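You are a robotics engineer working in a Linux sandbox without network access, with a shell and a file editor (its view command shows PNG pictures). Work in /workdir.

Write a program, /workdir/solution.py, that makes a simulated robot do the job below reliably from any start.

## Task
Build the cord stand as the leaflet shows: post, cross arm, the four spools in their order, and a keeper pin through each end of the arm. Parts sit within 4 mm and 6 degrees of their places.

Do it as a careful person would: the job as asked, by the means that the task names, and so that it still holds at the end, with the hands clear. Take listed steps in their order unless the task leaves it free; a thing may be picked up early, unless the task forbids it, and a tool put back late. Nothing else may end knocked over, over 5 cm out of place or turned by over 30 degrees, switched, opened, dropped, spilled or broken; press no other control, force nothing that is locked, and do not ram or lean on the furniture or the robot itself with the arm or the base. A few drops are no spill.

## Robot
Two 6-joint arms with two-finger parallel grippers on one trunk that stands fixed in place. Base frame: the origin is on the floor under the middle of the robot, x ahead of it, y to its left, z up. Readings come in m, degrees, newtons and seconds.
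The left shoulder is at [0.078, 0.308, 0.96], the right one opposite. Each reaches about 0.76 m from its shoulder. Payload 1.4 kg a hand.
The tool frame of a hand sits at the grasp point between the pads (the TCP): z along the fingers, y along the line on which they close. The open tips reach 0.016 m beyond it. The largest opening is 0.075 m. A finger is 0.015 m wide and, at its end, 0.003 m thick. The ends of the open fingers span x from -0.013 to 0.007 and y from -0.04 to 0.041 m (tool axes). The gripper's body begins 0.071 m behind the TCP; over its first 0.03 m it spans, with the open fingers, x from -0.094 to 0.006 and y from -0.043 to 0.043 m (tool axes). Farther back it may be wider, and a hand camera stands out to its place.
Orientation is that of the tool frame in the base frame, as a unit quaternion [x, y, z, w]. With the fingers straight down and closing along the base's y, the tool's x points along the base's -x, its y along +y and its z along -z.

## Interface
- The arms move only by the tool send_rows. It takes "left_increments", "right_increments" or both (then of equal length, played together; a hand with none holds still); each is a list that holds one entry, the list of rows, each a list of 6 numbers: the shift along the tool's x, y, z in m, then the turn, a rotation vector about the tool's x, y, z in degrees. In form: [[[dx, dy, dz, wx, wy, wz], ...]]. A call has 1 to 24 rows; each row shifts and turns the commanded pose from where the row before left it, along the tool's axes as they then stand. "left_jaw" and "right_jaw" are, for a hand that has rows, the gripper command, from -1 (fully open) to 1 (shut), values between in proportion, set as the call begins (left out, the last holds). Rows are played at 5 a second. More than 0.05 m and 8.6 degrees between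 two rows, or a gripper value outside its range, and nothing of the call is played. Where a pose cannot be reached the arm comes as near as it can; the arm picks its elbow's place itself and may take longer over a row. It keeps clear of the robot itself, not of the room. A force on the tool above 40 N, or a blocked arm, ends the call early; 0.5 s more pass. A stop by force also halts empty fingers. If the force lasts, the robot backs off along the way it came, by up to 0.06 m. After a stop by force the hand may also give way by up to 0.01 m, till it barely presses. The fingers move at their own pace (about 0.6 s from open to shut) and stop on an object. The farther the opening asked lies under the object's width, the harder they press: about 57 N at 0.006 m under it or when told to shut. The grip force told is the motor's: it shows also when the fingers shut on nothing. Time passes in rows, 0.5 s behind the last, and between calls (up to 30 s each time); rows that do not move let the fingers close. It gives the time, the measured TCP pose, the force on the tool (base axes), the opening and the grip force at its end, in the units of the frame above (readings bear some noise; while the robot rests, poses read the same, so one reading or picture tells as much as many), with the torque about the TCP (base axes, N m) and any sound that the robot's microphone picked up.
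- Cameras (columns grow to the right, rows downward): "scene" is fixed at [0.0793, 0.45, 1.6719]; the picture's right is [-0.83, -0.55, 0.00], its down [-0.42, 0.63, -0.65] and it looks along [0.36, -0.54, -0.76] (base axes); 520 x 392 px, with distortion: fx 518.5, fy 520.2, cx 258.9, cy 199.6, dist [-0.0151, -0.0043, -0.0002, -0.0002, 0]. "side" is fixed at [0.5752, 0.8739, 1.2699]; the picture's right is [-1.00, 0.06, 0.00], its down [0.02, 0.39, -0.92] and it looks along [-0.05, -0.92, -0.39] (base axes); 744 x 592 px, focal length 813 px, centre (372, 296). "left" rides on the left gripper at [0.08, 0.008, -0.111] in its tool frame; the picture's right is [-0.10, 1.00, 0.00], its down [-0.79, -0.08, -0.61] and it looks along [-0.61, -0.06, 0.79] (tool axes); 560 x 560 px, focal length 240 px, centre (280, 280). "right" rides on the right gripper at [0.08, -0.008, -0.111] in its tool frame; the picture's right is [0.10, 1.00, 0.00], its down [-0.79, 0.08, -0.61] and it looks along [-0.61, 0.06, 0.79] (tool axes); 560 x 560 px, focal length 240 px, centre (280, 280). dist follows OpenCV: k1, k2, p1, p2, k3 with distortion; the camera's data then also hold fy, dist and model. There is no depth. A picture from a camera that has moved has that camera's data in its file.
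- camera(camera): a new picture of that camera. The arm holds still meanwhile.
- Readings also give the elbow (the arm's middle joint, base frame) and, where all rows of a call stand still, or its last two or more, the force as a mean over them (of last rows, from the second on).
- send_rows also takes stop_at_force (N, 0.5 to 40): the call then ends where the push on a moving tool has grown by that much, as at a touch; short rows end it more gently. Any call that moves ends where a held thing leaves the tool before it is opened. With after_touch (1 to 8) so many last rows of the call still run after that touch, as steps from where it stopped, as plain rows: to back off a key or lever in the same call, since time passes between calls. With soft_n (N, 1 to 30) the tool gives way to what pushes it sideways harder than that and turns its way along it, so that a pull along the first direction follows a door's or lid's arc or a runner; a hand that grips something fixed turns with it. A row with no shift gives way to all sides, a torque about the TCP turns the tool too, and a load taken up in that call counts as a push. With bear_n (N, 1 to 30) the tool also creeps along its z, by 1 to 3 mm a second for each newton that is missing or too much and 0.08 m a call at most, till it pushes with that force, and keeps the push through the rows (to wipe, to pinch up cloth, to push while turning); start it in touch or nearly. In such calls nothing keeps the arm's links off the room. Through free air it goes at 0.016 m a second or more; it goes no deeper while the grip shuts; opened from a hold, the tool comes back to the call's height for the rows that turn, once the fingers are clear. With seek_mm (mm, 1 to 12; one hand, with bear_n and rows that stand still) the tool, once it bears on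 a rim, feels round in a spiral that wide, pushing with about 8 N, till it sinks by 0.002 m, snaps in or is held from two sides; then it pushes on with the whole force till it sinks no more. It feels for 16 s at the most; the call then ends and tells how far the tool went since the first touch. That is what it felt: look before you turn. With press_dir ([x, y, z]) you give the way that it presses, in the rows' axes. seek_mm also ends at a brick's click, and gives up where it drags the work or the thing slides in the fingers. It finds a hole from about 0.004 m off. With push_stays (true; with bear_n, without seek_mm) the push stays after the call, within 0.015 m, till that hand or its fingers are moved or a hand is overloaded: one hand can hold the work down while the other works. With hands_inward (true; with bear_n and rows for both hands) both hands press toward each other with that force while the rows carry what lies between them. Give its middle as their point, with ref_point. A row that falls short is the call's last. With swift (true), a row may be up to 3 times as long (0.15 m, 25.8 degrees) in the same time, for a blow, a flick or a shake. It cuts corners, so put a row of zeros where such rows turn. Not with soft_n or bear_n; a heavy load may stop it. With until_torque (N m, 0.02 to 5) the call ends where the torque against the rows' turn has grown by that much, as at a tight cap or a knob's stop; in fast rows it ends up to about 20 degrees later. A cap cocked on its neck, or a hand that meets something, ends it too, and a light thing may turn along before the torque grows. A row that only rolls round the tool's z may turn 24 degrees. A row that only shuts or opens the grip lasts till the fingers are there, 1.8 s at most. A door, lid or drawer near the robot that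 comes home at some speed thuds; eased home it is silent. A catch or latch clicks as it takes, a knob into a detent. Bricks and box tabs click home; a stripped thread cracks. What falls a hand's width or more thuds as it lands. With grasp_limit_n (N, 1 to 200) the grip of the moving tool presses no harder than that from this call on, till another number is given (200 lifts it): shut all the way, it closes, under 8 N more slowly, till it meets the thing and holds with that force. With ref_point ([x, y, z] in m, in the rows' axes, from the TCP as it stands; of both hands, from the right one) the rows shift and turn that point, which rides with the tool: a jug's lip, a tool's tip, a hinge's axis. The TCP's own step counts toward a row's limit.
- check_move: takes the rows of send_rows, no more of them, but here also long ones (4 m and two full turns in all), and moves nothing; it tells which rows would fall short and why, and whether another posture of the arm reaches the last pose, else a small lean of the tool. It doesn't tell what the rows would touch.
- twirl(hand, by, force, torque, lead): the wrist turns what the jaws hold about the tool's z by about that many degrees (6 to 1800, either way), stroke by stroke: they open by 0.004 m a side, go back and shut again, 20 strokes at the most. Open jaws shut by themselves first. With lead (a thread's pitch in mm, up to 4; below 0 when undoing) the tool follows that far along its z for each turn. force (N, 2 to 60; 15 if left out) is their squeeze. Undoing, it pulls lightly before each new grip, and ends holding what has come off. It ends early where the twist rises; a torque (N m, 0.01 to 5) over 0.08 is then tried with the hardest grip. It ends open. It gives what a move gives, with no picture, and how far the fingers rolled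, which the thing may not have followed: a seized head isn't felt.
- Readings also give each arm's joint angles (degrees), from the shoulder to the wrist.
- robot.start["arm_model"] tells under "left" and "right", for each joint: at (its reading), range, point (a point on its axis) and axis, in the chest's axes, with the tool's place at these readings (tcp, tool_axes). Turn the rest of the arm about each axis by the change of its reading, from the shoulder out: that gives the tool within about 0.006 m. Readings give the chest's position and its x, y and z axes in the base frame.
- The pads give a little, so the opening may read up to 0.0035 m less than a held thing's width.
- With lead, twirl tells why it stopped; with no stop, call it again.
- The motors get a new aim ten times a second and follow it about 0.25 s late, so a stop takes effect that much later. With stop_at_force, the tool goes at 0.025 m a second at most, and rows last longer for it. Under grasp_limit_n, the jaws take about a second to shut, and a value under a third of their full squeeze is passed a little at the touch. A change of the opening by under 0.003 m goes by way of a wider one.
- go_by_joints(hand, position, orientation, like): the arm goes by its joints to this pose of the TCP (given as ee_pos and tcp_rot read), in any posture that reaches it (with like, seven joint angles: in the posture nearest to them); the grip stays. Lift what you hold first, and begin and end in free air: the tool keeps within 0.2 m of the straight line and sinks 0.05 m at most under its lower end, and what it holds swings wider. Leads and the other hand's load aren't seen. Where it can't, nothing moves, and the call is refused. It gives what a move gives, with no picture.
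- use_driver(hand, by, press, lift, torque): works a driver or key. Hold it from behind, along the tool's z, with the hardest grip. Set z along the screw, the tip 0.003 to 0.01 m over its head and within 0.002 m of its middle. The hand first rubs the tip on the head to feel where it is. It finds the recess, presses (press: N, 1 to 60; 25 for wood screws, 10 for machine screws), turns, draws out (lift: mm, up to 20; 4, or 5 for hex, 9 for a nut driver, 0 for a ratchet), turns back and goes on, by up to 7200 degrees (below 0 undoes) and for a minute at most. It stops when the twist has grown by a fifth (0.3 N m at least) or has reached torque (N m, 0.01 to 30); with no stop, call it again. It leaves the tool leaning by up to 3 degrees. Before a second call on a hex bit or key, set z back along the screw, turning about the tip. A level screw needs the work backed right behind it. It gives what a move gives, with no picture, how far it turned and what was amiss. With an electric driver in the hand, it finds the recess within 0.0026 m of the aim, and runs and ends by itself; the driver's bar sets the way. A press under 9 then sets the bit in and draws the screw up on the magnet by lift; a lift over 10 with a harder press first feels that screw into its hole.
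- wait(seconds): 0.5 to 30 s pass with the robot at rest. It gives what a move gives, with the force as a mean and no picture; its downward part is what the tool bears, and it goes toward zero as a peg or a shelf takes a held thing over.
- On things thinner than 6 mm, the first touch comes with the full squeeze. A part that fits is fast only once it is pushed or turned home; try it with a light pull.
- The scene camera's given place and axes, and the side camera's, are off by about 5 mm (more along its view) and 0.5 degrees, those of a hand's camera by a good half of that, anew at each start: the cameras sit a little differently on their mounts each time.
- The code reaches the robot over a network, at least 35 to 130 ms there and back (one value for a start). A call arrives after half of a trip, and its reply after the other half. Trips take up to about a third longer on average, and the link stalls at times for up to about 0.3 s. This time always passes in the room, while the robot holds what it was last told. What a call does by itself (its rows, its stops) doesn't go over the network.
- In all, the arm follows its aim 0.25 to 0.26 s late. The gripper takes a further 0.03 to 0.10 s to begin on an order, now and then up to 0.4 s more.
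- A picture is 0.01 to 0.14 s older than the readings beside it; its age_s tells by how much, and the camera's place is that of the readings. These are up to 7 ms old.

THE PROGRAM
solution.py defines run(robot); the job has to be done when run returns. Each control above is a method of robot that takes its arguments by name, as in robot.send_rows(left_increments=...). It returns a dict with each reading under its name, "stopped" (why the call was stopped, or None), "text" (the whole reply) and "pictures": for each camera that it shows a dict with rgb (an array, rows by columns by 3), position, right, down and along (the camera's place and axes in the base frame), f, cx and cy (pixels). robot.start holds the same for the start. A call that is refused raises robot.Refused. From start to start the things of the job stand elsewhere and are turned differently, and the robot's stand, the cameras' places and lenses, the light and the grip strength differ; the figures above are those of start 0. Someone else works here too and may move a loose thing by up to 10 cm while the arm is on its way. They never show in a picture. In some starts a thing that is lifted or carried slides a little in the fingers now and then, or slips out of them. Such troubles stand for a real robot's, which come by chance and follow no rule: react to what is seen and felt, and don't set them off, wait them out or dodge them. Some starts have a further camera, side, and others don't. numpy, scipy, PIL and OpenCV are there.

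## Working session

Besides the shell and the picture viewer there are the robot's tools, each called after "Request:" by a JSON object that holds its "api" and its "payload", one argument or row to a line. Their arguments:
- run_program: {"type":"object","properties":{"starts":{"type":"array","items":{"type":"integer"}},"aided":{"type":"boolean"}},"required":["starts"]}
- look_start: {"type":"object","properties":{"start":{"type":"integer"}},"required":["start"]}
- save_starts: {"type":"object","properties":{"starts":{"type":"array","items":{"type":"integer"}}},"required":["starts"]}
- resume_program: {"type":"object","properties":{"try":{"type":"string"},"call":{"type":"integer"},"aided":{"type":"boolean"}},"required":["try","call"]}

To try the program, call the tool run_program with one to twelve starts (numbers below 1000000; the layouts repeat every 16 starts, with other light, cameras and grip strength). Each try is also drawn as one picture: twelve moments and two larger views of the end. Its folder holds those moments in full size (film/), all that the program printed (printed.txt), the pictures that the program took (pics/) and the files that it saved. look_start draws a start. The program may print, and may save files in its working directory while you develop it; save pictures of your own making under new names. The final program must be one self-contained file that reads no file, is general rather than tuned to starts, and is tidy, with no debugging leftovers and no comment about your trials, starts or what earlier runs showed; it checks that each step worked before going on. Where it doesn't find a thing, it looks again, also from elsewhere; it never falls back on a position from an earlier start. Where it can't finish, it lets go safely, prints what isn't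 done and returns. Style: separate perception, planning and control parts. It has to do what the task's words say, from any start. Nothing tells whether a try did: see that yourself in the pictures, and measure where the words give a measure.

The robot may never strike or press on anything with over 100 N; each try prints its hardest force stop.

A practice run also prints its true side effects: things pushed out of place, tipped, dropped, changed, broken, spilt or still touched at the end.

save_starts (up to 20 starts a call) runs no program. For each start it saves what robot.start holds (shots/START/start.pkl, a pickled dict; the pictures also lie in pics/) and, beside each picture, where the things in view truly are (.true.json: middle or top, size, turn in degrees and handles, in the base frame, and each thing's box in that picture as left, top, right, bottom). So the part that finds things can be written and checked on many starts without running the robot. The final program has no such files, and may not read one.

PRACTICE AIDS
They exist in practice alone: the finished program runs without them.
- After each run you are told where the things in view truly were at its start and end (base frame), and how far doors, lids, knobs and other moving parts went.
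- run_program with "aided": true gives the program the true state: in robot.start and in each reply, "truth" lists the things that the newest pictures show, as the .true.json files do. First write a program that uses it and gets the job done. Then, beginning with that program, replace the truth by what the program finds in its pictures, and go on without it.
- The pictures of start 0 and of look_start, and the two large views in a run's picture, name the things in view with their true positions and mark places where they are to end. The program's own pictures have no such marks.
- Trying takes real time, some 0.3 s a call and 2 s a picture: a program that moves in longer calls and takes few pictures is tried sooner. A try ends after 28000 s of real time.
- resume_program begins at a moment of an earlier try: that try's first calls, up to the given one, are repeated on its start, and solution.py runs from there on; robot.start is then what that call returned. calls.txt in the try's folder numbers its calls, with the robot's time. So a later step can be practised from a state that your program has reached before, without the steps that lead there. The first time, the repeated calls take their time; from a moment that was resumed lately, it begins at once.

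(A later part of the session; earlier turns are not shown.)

```bash
cd /workdir; ls; wc -l src/*.py; cat dev/build.py; cat dev/mkresume.sh; cat dev/resume.py; cat dev/tail.py
```

```text
dev
pics
runs
shots
solution.py
src
src_old1
src_old2
src_old3
start0
v
   219 src/a_math.py
   288 src/b_shapes.py
    43 src/c_colour.py
   260 src/d_fit.py
   245 src/e_world.py
   422 src/f_eyes.py
   664 src/g_plan.py
   119 src/h_arm.py
   547 src/i_job.py
  2807 total
import glob,sys,os
ROOT=os.path.dirname(os.path.dirname(os.path.abspath(__file__)))
def source(upto='z'): return ''.join(open(f).read() for f in sorted(glob.glob(ROOT+'/src/*.py')) if os.path.basename(f)[0]<=upto)
if __name__=='__main__':
    s=source(); open(ROOT+'/dev/sol.py','w').write(s)
    open(ROOT+'/solution.py','w').write(s+''.join('\n\n'+open(f).read() for f in sys.argv[1:]))
cd /workdir; python dev/build.py dev/tail.py dev/resume.py; echo "RESUME = '$1'" >> solution.py
def _init3(s, robot):
    J = load_job(RESUME, robot); s.__dict__ = J.__dict__; W, P = s.world, s.planner
    W.wall = Node(np.eye(4), W.board, wall_shape()); P.grips = {p.kind.name: Grips(p.kind) for p in W.parts[:3] + W.pins[:1]}
    P.setbacks = {b: [] for b in P.bodies.values()}
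    for a in s.crew.arms.values(): a.command = None
    s.crew.survey = lambda: s.crew.notice_drops(); _S['job'] = s
    global dump_job
    dump_job = lambda tag: None
Job.__init__ = _init3
import time as _time, pickle as _pickle, os as _os, traceback as _tb
np.set_printoptions(precision=1, suppress=True, linewidth=200)
_S = dict(n=0, t0=_time.process_time(), clock=0, calls=0, sets=[], log=None, out=None, truth=None, views={})
def note(*w): print(f"[{_S['calls']:3d} {_S['clock']:4.0f}s p{_S['n']:02d}]", *[round(float(x), 2) if isinstance(x, (float, np.floating)) else x for x in w], flush=True, file=_S['out'])
class _Rec:
    def __init__(s, r): s.r, s.start, s.Refused = r, r.start, r.Refused; _S['log'] = open('log.pkl', 'wb'); s._dump('start', {}, r.start)
    def _dump(s, name, kw, rep):
        d = dict(rep); d['pictures'] = {k: dict(v, rgb=cv2.imencode('.png', v['rgb'])[1]) for k, v in rep.get('pictures', {}).items()}
        _pickle.dump((name, kw, d), _S['log']); _S['log'].flush()
    def __getattr__(s, name):
        def f(**kw):
            try: rep = getattr(s.r, name)(**kw)
            except s.Refused as e: note('REFUSED', name, e); raise
            _S['calls'] += 1; _S['clock'] = rep.get('clock', _S['clock']); s._dump(name, kw, rep)
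            if name == 'camera': _S['n'] += 1; _S['truth'] = rep.get('truth')
            else:
                _flush()
                odd = [l for l in rep['text'].splitlines() if not l.startswith(('left_', 'right_', 'clock', 'chest', 'stops so far', 'stopped in')) and 'joints allow' not in l]
                if rep['stopped'] or odd: note('text', rep['stopped'], ' | '.join(odd)[:300])
            return rep
        return f
def _flush():
    for n, view in _S['views'].values():
        last = {}
        for e, p, r in _S['sets']:
            if e.view is view: last[id(e.thing.shape), id(e.thing) if isinstance(e.thing, Part) else 0] = (p, e.found, e.trust, r)
        _pickle.dump(('overlay', n, list(last.values())), _S['log'])
    _S['sets'], _S['views'] = [], {}
_fit = fit
def fit(views, things, scene, free, *a, **k):
    sets, covs = _fit(views, things, scene, free, *a, **k)
    if isinstance(things[0], Part) or things[0].parent is not None or len(things) > 1:
        _S['sets'] += [(e, np.float32(e.view.project(apply(e.thing.world(), e.points))[0]), np.float32(e.residuals())) for e in sets]
    _S['last'] = support(sets, *things)
    return sets, covs
_take = Eyes._take
def _take2(s, name): v = _take(s, name); v.number = _S['n']; _S['views'][id(v)] = (_S['n'], v); return v
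Eyes._take = _take2
_look = Eyes.look
def _look2(s, name):
    b = s.bodies.get(name); T = b and b.tool.T; v = _look(s, name)
    x = gap(T, b.tool.T) / POSE_UNITS if b else np.zeros(6)
    if v is None or _S['last'][0] < .9 or _S['last'][1] < 500 or norm(x[:3]) > 2.5 or not b: note('look', name, v is not None, np.round(_S['last'][0], 2), int(_S['last'][1]), x)
    return v
Eyes.look = _look2
def _node(n): return (n.world(), n.T, n.cov)
def _snap(eyes, views, part, what):
    W = eyes.world
    d = dict(what=what, board=W.board.T, foot=_node(W.foot), part=W.parts.index(part), parts=[(p.state, *_node(p)) for p in W.parts],
             views=[(v.number, v.eye.world(), v.tones[0, 0].copy(), [(n.world(), _SHAPES.index(n.shape)) for n in v.robot]) for v in views])
    _pickle.dump(('snap', _S['n'], d), _S['log'])
_SHAPES = [FINGER_SHAPES[1], FINGER_SHAPES[-1], *LINKS, PALM, CAMERA]
_measure = Eyes.measure
def _measure2(s, views, part):
    _snap(s, views, part, 'measure')
    T = part.T; r = _measure(s, views, part); x = gap(T @ pose(p=part.shape.centre), part.T @ pose(p=part.shape.centre)) / POSE_UNITS
    if r is None and part.state != 'loose' or r is not None and (r < .72 or norm(x[:3]) > 1.5 or norm(x[3:]) > 2.5): note('      measure', part.name, part.state, r, int(_S['last'][1]), x)
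    return r
Eyes.measure = _measure2
_find = Finder.find
def _find2(s, part, near=None):
    r = _find(s, part, near); note('find', part.name, 'near' if near else '', r, r and apply(inv(s.world.board.T), part.centre()) / MM); return r
Finder.find = _find2
_reach = Arm.reach
def _reach2(s, T, within, point=ORIGIN, *a, **k):
    n = _S['calls']; _reach(s, T, within, point, *a, **k); m = (apply(s.body.tool.T, point) - apply(T, point)) / MM
    if _S['calls'] - n > 3 or norm(m) > 2: note('      reach', _S['calls'] - n, 'calls, miss', m, gap(s.body.tool.T, T)[3:] / DEG)
Arm.reach = _reach2
_jaws = Arm.jaws
def _jaws2(s, *a, **k):
    _jaws(s, *a, **k)
    if not a[0]: note('   jaws', s.body.side, round(s.body.opening / MM, 1))
Arm.jaws = _jaws2
_send = Arm._send
def _send2(s, poses, **k):
    _pickle.dump(('command', s.body.side, (s.command, np.array(poses), s.learned.copy(), s.body.motors.copy(), s.body.held is not None)), _S['log']); _send(s, poses, **k)
Arm._send = _send2
_run = run
def run(robot):
    _S['out'] = open('notes.txt', 'w')
    try: _run(_Rec(robot))
    except Exception: print(_tb.format_exc())
    _flush(); _S['log'].flush(); note('END cpu', _time.process_time() - _S['t0'])
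class _Pick(_pickle.Pickler):
    def persistent_id(s, o):
        if isinstance(o, type) and globals().get(o.__name__) is o and o.__module__ == Node.__module__: return ('name', o.__name__)
        if isinstance(o, _Rec): return ('robot', '')
        if isinstance(o, View): return ('none', '')
        if isinstance(o, ConvexHull): return ('hull', o.points.tolist())
        return None
class _Unpick(_pickle.Unpickler):
    def persistent_load(s, p):
        return globals()[p[1]] if p[0] == 'name' else s.robot if p[0] == 'robot' else ConvexHull(np.array(p[1])) if p[0] == 'hull' else None
def load_job(path, robot=None):
    u = _Unpick(open(path, 'rb')); u.robot = robot; return u.load()
def dump_job(tag):
    import gzip
    with open(f"job_{_S['calls']}_{tag}.pkl", 'wb') as f: _Pick(f).dump(_S['job'])
_init = Job.__init__
def _init2(s, robot): _init(s, robot); _S['job'] = s
Job.__init__ = _init2
_note = note
def note(*w):
    _note(*w)
    if w[0] == 'TROUBLE' and _S.get('troubles', 0) < 4 and _S.get('lasttrouble') != str(w[1]):
        _S['troubles'] = _S.get('troubles', 0) + 1; _S['lasttrouble'] = str(w[1]); dump_job('t')
```

```bash
cd /workdir; cat src/i_job.py
```

```text
# ----------------------------------------------------------------------------
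# Both arms: moving about, looking, taking and putting down
# ----------------------------------------------------------------------------

# Points of the board's left half to look at (m), each with a line of sight.
FIRST_SIGHTS = (((0.0, 0.27), (0.35, 0.1, -1)), ((0.03, 0.08), (0.5, -0.45, -1)), ((0.08, 0.2), (0.8, -0.1, -1)))
MORE_SIGHTS = (((-0.15, 0.12), (0, -0.3, -1)), ((-0.12, 0.4), (0, 0.3, -1)), ((0.18, 0.05), (0.8, -0.6, -1)),
               ((0.18, 0.35), (0.8, 0.3, -1)), ((-0.04, 0.05), (0.4, -1, -0.6)), ((0.0, 0.5), (0.3, 0.5, -1)))
EMPTY = 1.2 * MM


class Crew:
    """The two arms with their cameras."""

    def __init__(self, robot):
        self.world = World()
        self.bodies = {side: Body(robot.start, side) for side in SIDES}
        self.arms = {body: Arm(robot, body, self.bodies) for body in self.bodies.values()}
        self.eyes = Eyes(robot, self.world, self.bodies)
        self.planner = Planner(self.world, self.bodies)
        self.last_view = None

    def go(self, body, q):
        """Bring an arm to a posture by a free path."""
        path = self.planner.path(body, q)
        if path is None:
            raise Trouble(f"no free path for the {body.side} arm")
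        self.arms[body].follow(path)

    def open(self, body, opening):
        if abs(opening - body.opening) > 2 * MM:
            self.arms[body].jaws(opening)

    def park(self, body):
        T = self.planner.parking(body)
        if norm(body.tool.T[:3, 3] - T[:3, 3]) > 0.04:
            self.go(body, body.model.ik(T))

    def make_way(self, body):
        """Park the other arm; if this one bars its path, this one goes first."""
        try:
            self.park(self.planner.other(body))
        except Trouble:
            self.park(body)
            self.park(self.planner.other(body))

    def rise(self, body):
        """Lift a hand above whatever may lie on the table unseen."""
        height = self.world.board.T[2, 3] + 0.12 - body.tool.T[2, 3]
        if height > 0.02:
            with contextlib.suppress(Trouble):
                self.go(body, self.planner.space(body).raised(body.q, height))

    def look(self, body):
        """A placed picture from a hand; what it shows of the loose parts is taken in."""
        view = self.eyes.look(body.side) or self.eyes.look(body.side)
        if view is None:
            raise Trouble(f"the {body.side} camera's picture could not be placed")
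        self.eyes.review(view)
        self.last_view = view
        return view

    def look_at(self, body, point, wish, distance=0.38):
        """A placed picture of a point, about along a wished line of sight; None if the hand can't get one."""
        with contextlib.suppress(Trouble):
            self.make_way(body)
            q, _ = self.planner.viewpoint(body, np.array([point + 0.03 * EZ]), distance,
                                          lambda sights: 4 * norm(sights - unit(wish)) ** 2)
            if q is not None:
                self.go(body, q)
                return self.look(body)
        return None

    def tour(self, sights):
        """Pictures of the whole table, each half by its own hand."""
        for side, sign in SIDES.items():
            for (x, y), wish in sights:
                point = apply(self.world.board.T, (x, y * sign, -0.03))
                yield self.look_at(self.bodies[side], point, np.array(wish) * (1, sign, 1))

    def survey(self):
        """Find the board and the parts; the pictures also teach each arm where it truly is."""
        world = self.world
        views = self.eyes.find_board(False) or self.eyes.find_board(True)
        if not views:
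            raise Trouble("the board was not found")
        Finder(world, views).find(world.post)
        views += self.tour(FIRST_SIGHTS)
        world.post.state = "lost"
        finder = Finder(world, [view for view in views if view is not None])
        world.leaflet = finder.leaflet()
        for part in world.parts:
            finder.find(part)

    def _more_views(self, part):
        """Ever more pictures in which a lost part may show, the cheapest first."""
        yield [self.last_view]
        for body in self.arms:
            self.rise(body)
        yield [self.eyes.look(name) for name in self.eyes.fixed]
        if part.cov is not None:
            point = part.centre()
            point[2] = min(point[2], self.world.board.T[2, 3] + 0.07)
            for body in sorted(self.arms, key=lambda body: norm(body.chain.base - point)):
                outward = unit((point - body.chain.base) * (1, 1, 0))
                for swing in (0, 50, -50):
                    yield [self.look_at(body, point, spin(2, swing * DEG) @ outward * (0.5 + abs(swing) / 100) - EZ, 0.3)]
        for view in self.tour(FIRST_SIGHTS + MORE_SIGHTS):
            yield [view]

    def search(self, part):
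        """Look for a lost part from one place after another. True if it was found."""
        views = []
        for more in self._more_views(part):
            more = [view for view in more if view is not None]
            views = views[-3:] + more
            if more and (part.seat and self.eyes.find_in_seat(more, part) or Finder(self.world, views).find(part)):
                return True
        return False

    def notice_drops(self):
        """A hand whose fingers now shut on nothing has lost its part."""
        for body, arm in self.arms.items():
            if body.held is not None:
                with contextlib.suppress(Trouble):
                    arm.jaws(0)
                if body.opening < EMPTY:
                    body.held.hang_on(None)
                    body.held.state, body.held, self.last_view = "lost", None, None

    def grip(self, part, leg):
        """Bring the open fingers round a loose part, correcting by sight, and shut them."""
        body, arm, kind = leg.body, self.arms[leg.body], part.kind
        tool, away = leg.take.tool, leg.take.away
        grip = inv(leg.source) @ tool
        nearby = [other for other in self.world.with_state("loose") if norm(other.centre() - part.centre()) < 0.2]
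        self.make_way(body)
        self.open(body, min(body.opening, leg.take.opening))
        self.go(body, body.model.ik(moved(tool, away)))
        self.open(body, leg.take.opening)
        for share in (0.4, 0.0):
            self.look(body)
            if any(other.state == "lost" for other in nearby):
                raise Changed("a part has been moved")
            tool = nearest_twin(kind, part.T, leg.source) @ grip
            change = gap(leg.take.tool, tool)
            if norm(change[:3]) > 6 * MM or norm(change[3:]) > 8 * DEG:
                raise Changed(f"the {part.name} lies otherwise than planned")
            arm.reach(moved(tool, share * away), 1.5 * MM if share else 1 * MM, 10 * MM * EZ)
        off = gap(body.tool.T, tool) * (1, 0, 1, 0, 1, 0)
        arm.jaws(0)
        self.last_view = None
        if abs(body.opening - leg.width) > 5.5 * MM or body.opening < EMPTY:
            arm.jaws(leg.take.opening)
            arm.straight(moved(tool, away), touching=True)
            self.look(body)
            raise Trouble(f"the fingers missed the {part.name}")
        part.T, part.state, body.held = nudge(np.eye(4), off) @ inv(grip), "held", part
        part.parent, part.cov = body.tool, grip_doubt(kind, part.T, 1.3, 2.5)

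    def take(self, part, leg):
        with self.planner.trying(leg.body, leg.take):
            self.grip(part, leg)
        self.arms[leg.body].straight(moved(leg.body.tool.T, LIFT * EZ), touching=True)

    def roll_nearer(self, part, stroke):
        """Roll a far spool toward the robot; it then has to be found anew."""
        body, centre = stroke.body, part.centre()
        self.make_way(body)
        self.open(body, 0)
        self.go(body, body.model.ik(stroke.poses[0]))
        with contextlib.suppress(Trouble):
            self.look(body)
        if part.state == "lost" or norm(part.centre() - centre) > 10 * MM:
            raise Changed(f"the {part.name} lies otherwise than planned")
        poses = moved(stroke.poses, part.centre() - centre)
        self.arms[body].reach(poses[0], 2 * MM, tries=2)
        part.state, self.last_view = "lost", None
        self.arms[body].follow(body.model.ik(poses[1:]), 3 * MM, touching=True)

    def release(self, body, visit):
        """Open the fingers and back off; the part counts as loose where it was let go."""
        part, arm = body.held, self.arms[body]
        arm.jaws(min(visit.opening, WIDEST))
        part.hang_on(None)
        part.state, body.held, self.last_view = "loose", None, None
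        part.cov = loose_doubt(part.kind, part.T, 1.5, 3)
        with contextlib.suppress(Trouble):
            arm.straight(moved(body.tool.T, visit.away), touching=True)

    def put_down(self, part, leg):
        """Leave the held part at a resting place."""
        body, arm = leg.body, self.arms[leg.body]
        self.make_way(body)
        self.go(body, body.model.ik(moved(leg.give.tool, 0.035 * EZ)))
        self.eyes.measure([self.look(body)], part)
        tool = nearest_twin(part.kind, leg.target, leg.give.tool @ part.T) @ inv(part.T)
        change = gap(leg.give.tool, tool)
        if norm(change[:3]) > 6 * MM or norm(change[3:]) > 8 * DEG:
            raise Changed(f"the {part.name} has slid in the fingers")
        arm.reach(moved(tool, 4 * MM * EZ), 1.5 * MM)
        arm.straight(moved(tool, -1 * MM * EZ), touching=True)
        self.release(body, leg.give)
        part.seat = None
        self.look(body)

    def abandon(self, body):
        """Set the held part down just as it hangs in the hand: on a free spot, or else right below."""
        part, arm, world = body.held, self.arms[body], self.world
        points = np.vstack([apply(part.T, part.shape.probes), finger_probes(body.opening), HAND_PROBES])
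        spots = [apply(T, part.shape.centre) for T in self.planner.resting_places(part, self.planner.obstacles())]
        for spot in sorted(spots, key=lambda spot: norm(spot - part.centre()))[:15] + [part.centre()]:
            tool = moved(body.tool.T, spot - part.centre())
            tool = moved(tool, (world.ground(apply(tool, points)) - apply(tool, points)[:, 2]).max() * EZ)
            with contextlib.suppress(Trouble):
                self.go(body, body.model.ik(moved(tool, 0.035 * EZ)))
                arm.straight(tool, touching=True)
                break
        self.release(body, Visit(body.tool.T, STAND_OFF * EZ, body.opening + 15 * MM, 0))
        part.state, part.seat = "lost", None


# ----------------------------------------------------------------------------
# Fitting one part
# ----------------------------------------------------------------------------

class Fitting:
    """Brings a held part into its seat while the other hand's camera watches from the side."""

    def __init__(self, crew, part, leg, seat):
        self.crew, self.part, self.leg, self.seat = crew, part, leg, seat
        self.body, self.arm, self.watcher = leg.body, crew.arms[leg.body], None
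        self.twin = inv(seat.goal()) @ leg.target
        self.axis = seat.goal()[:3, 2]

    def tool_at(self, out, square=False):
        """The tool's pose with the part so far out of its seat."""
        return moved(self.seat.goal(out, square), self.seat.lift * EZ) @ self.twin @ inv(self.part.T)

    def tip(self):
        """The part's leading point, in the tool frame."""
        return apply(self.part.T @ inv(self.twin), self.seat.tip)

    def miss(self):
        """How far the leading point is from its place: to the side, and out."""
        miss = (apply(self.body.tool.T, self.tip()) - apply(self.tool_at(0), self.tip())) @ self.seat.goal()[:3, :3]
        return norm(miss[:2]), miss[2]

    def views(self):
        """New pictures, and whether the thing that carries the seat showed in them."""
        views = []
        for body in filter(None, (self.body, self.watcher)):
            with contextlib.suppress(Trouble):
                views.append(self.crew.look(body))
        if not views or self.seat.base not in self.crew.world.parts:
            return views, bool(views)
        return views, (self.crew.eyes.measure(views, self.seat.base) or 0) >= FITS

    def inspect(self):
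        """Measure the seat and the held part. True if both were seen."""
        views, seen = self.views()
        share = self.crew.eyes.measure(views, self.part) if views else 0
        note("   miss", (apply(self.body.tool.T, self.tip()) - apply(self.tool_at(0), self.tip())) @ self.seat.goal()[:3, :3] / MM, gap(self.tool_at(0), self.body.tool.T)[3:] / DEG, seen, share, "base", gap(self.seat.base.seat.T, self.seat.base.T) / POSE_UNITS if isinstance(self.seat.base, Part) else "")
        return seen and (share is None or share >= FITS)

    def post_watcher(self):
        crew, seat, other = self.crew, self.seat, self.crew.planner.other(self.body)
        home = self.tool_at(seat.let_go)
        tools = [self.tool_at(seat.depth), self.tool_at(seat.depth / 2), home, moved(home, self.leg.give.away)]
        postures = [q for q in self.body.model.ik(np.array(tools)) if not np.isnan(q).any()]
        points = np.array([apply(seat.goal(seat.depth + out), seat.tip) for out in (0.003, 0.015)])
        q = crew.planner.watchpoint(other, self.body, postures, points, self.axis)
        if q is not None:
            with contextlib.suppress(Trouble):
                crew.go(other, q)
                self.watcher = other
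        note("watcher", q is not None, self.watcher is not None)

    def check_room(self):
        """The part may have slid in the fingers; the hand must still fit where it has to go."""
        change = gap(self.leg.give.tool, self.tool_at(self.seat.let_go))
        if norm(change[:3]) > 9 * MM or norm(change[3:]) > 10 * DEG:
            raise Changed(f"the {self.part.name} has slid in the fingers")

    def align(self):
        """Hold the leading point just before the mouth of the seat."""
        seat = self.seat
        for _ in range(3):
            self.check_room()
            self.arm.reach(self.tool_at(seat.depth + 3.5 * MM), seat.slack, self.tip(), self.axis, 6)
            if self.inspect() and self.miss()[0] < 1.3 * seat.slack + 0.3 * MM:
                return

    def enter(self):
        """Try to go in; True if the pictures show that the part did."""
        seat = self.seat
        self.part.seat = seat
        self.arm.straight(self.tool_at(seat.depth - 10 * MM), 4 * MM, touching=True)
        self.crew.world.foot.cov += spread(0.3, 0.3, 0, 0, 0, 0.2)
        note("entered", np.array(self.miss()) / MM, self.body.force)
        seen = self.inspect()
        aside, out = self.miss()
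        return seen and out < seat.depth - 6 * MM and aside < 5 * MM

    def draw_back(self, clear):
        """Move straight out of the seat until the leading point is so far clear of its mouth."""
        way = self.seat.depth + clear - self.miss()[1]
        if way > 1 * MM:
            self.arm.straight(moved(self.body.tool.T, self.axis * way), touching=True)

    def slide_home(self):
        """Go in by short moves, so that a jam builds up little force, and push the part home."""
        seat, arm, body = self.seat, self.arm, self.body
        for _ in range(9):
            stop = max(self.miss()[1] - 22 * MM, seat.let_go)
            arm.straight(self.tool_at(stop, square=True), 5 * MM, touching=True)
            note("slid", np.array(self.miss()) / MM, body.force)
            if self.miss()[1] > stop + 6 * MM:
                self.inspect()
            elif stop == seat.let_go:
                break
        for share in (1, 1.5, 2) if seat.force else ():
            with contextlib.suppress(Blocked):
                arm.straight(moved(body.tool.T, -self.axis * np.clip(self.miss()[1] + 1 * MM, 1 * MM, 10 * MM)),
                             push=(-self.axis * share * seat.force, self.tip()))
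            note("pushed", np.array(self.miss()) / MM, body.force)
            arm.straight(body.tool.T, touching=True)
            self.inspect()
            if self.miss()[1] < 1.2 * MM:
                break

    def finish(self):
        """The part is in its seat: bring it home, let go, and see where it is."""
        self.part.seat = self.seat
        with contextlib.suppress(Trouble):
            self.slide_home()
        self.crew.release(self.body, self.leg.give)
        self.part.state = "lost"
        views, _ = self.views()
        if views:
            self.crew.eyes.find_in_seat(views, self.part)

    def run(self):
        crew, body, seat = self.crew, self.body, self.seat
        crew.make_way(body)
        crew.go(body, body.model.ik(self.tool_at(seat.depth + HOVER + 0.01)))
        self.post_watcher()
        self.inspect()
        try:
            for _ in range(6):
                self.align()
                if self.enter():
                    break
                self.draw_back(5 * MM)
                self.inspect()
            else:
                raise Trouble(f"the {self.part.name} did not enter")
        except Trouble:
            with contextlib.suppress(Trouble):
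                self.draw_back(HOVER + 0.01)
            raise
        self.finish()
        with contextlib.suppress(Trouble):
            crew.make_way(body)


# ----------------------------------------------------------------------------
# The job
# ----------------------------------------------------------------------------

class Job:
    """Fills the seats in the leaflet's order."""

    def __init__(self, robot):
        self.crew = Crew(robot)
        self.world, self.planner = self.crew.world, self.crew.planner
        self.missing, self.weighed = set(), set()

    def find_lost_parts(self, seat):
        """Search for all lost parts; one that stays missing is searched for again when its turn comes."""
        for part in self.world.with_state("lost"):
            wanted = part in seat.parts or part in seat.base.chain()
            if (wanted or part not in self.missing) and not self.crew.search(part):
                self.missing.add(part)

    def carry_aside(self, part, leg):
        self.crew.take(part, leg)
        with self.planner.trying(leg.body, leg.give):
            self.crew.put_down(part, leg)

    def forestall(self, seat):
        """Move a part early that the growing stand would shut in. True if there was one."""
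        stand = inv(self.world.foot.world())
        for part in self.world.with_state("loose"):
            x, y, _ = apply(stand, part.centre())
            case = seat, part, round(x / 0.01), round(y / 0.01)
            if part.kind.round and part not in seat.parts and x > -0.1 and abs(y) < 0.2 and case not in self.weighed:
                leg = self.planner.way_aside(part) if self.planner.best_moved_before(part, seat) else None
                if leg is not None:
                    note("forestall", part.name, leg.body.side, leg.cost)
                    self.carry_aside(part, leg)
                    return True
                self.weighed.add(case)
        return False

    def make_room(self, parts):
        """Move a neighbour away from parts that can't be reached. True if there was one."""
        for part, other in itertools.product(parts, self.world.with_state("loose")):
            near = other.shape.distance(apply(inv(other.T) @ part.T, part.shape.probes)).min() < 0.04
            leg = self.planner.way_aside(other) if near and other not in parts else None
            if leg is not None:
                self.carry_aside(other, leg)
                return True
        return False

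    def fetch(self, seat):
        """Take the part that has the best way to a seat."""
        parts = [part for part in seat.parts if part.state == "loose"]
        if not parts:
            raise Trouble(f"the {seat.parts[0].name} was not found")
        options = [(part, leg) for part in parts if (leg := self.planner.way(part, seat)) is not None]
        part, leg = min(options, key=lambda option: option[1].cost, default=(parts[0], None))
        stroke = self.planner.stroke(part) if leg is None or leg.cost > 12 else None
        if stroke is not None:
            self.crew.roll_nearer(part, stroke)
        elif leg is not None:
            note("fetch", part.name, leg.body.side, leg.final, leg.cost, "width", leg.width / MM, leg.take.cost, leg.give.cost)
            self.crew.take(part, leg)
        elif not self.make_room(parts):
            for part in parts:
                part.state, self.crew.last_view = "lost", None
            raise Trouble(f"the {seat.parts[0].name} can't be reached")

    def deliver(self, part, seat, regrip):
        """Bring the held part to its seat, or to where it can be taken anew."""
        if part in seat.parts:
            leg = self.planner.way(part, seat, (1, 2) if regrip else (0, 1, 2))
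        else:
            leg = self.planner.way_aside(part)
        note("deliver", part.name, leg and (leg.body.side, leg.final, round(leg.cost, 1)))
        if leg is None:
            self.crew.abandon(next(body for body in self.crew.arms if body.held is part))
            return
        with self.planner.trying(leg.body, leg.give):
            if leg.final:
                Fitting(self.crew, part, leg, seat).run()
            else:
                self.crew.put_down(part, leg)

    def reseat(self, seat):
        """Grip a built-in part again and bring it home, square to the foot."""
        part = seat.tenant()
        leg = self.planner.way(part, seat, (0,))
        if leg is None:
            raise Trouble(f"the {seat.name} can't be pushed home")
        part.hang_on(None)
        part.state = "loose"
        try:
            self.crew.grip(part, leg)
        except Trouble:
            part.state = "lost"
            raise
        Fitting(self.crew, part, leg, seat).finish()

    def fill(self, seat):
        """Do one thing after another until a part sits in the seat."""
        troubles = with_this_grip = 0
        for _ in range(40):
            try:
                for part in self.world.with_state("held"):
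                    self.deliver(part, seat, regrip=with_this_grip >= 2)
                    break
                else:
                    with_this_grip = 0
                    self.find_lost_parts(seat)
                    if seat.filled():
                        note("RESULT", seat.name, gap(seat.T, seat.tenant().T) / POSE_UNITS)
                        return
                    if seat.tenant() is not None:
                        self.reseat(seat)
                    elif not self.forestall(seat):
                        self.fetch(seat)
            except Trouble as trouble:
                note("TROUBLE", trouble)
                troubles, with_this_grip = troubles + 1, with_this_grip + 1
                if troubles > 12:
                    raise
                self.crew.notice_drops()
        raise Trouble(f"the {seat.name} could not be brought to its place")

    def audit(self):
        """Look at the finished stand from both sides; a part that doesn't show in its seat is lost."""
        crew, world = self.crew, self.world
        views = [crew.look_at(crew.bodies[side], world.arm.centre(), (0.8, -0.5 * sign, -0.8), 0.27)
                 for side, sign in SIDES.items()]
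        views = [view for view in views if view is not None]
        for part in world.parts[1:] if views else ():
            share = crew.eyes.measure(views, part)
            note("audit", part.name, share, gap(part.seat.T, part.T) / POSE_UNITS)
            if share is not None and share < 0.35 and part.kind.round:
                part.state = "lost"

    def askew(self):
        """Whether the cross arm stands turned within its play by more than is good for the pins' places."""
        return abs(gap(self.world.arm.seat.goal(square=True), self.world.arm.world())[5]) > 1.4 * DEG

    def run(self):
        self.crew.survey()
        for _ in range(4):
            for seat in self.planner.seats:
                self.fill(seat)
            self.audit()
            note("askew", gap(self.world.arm.seat.goal(square=True), self.world.arm.world()) / POSE_UNITS)
            if self.askew():
                with contextlib.suppress(Trouble):
                    self.reseat(self.planner.seats[1])
            elif not self.undone():
                return

    def undone(self):
        return [seat.name for seat in self.planner.seats if not seat.filled()]

    def withdraw(self):
        """Set down whatever is still held, and take the hands away."""
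        for body in sorted(self.crew.arms, key=lambda body: body.held is None):
            with contextlib.suppress(Trouble):
                if body.held is not None:
                    self.crew.abandon(body)
        for body in list(self.crew.arms) * 2:
            with contextlib.suppress(Trouble):
                self.crew.park(body)


def note(*words):
    pass


def run(robot):
    job = Job(robot)
    try:
        job.run()
    except Trouble as trouble:
        print(f"Giving up: {trouble}.")
    job.withdraw()
    print("Not in place: " + ", ".join(job.undone()) + "." if job.undone() else "The cord stand is built.")
```

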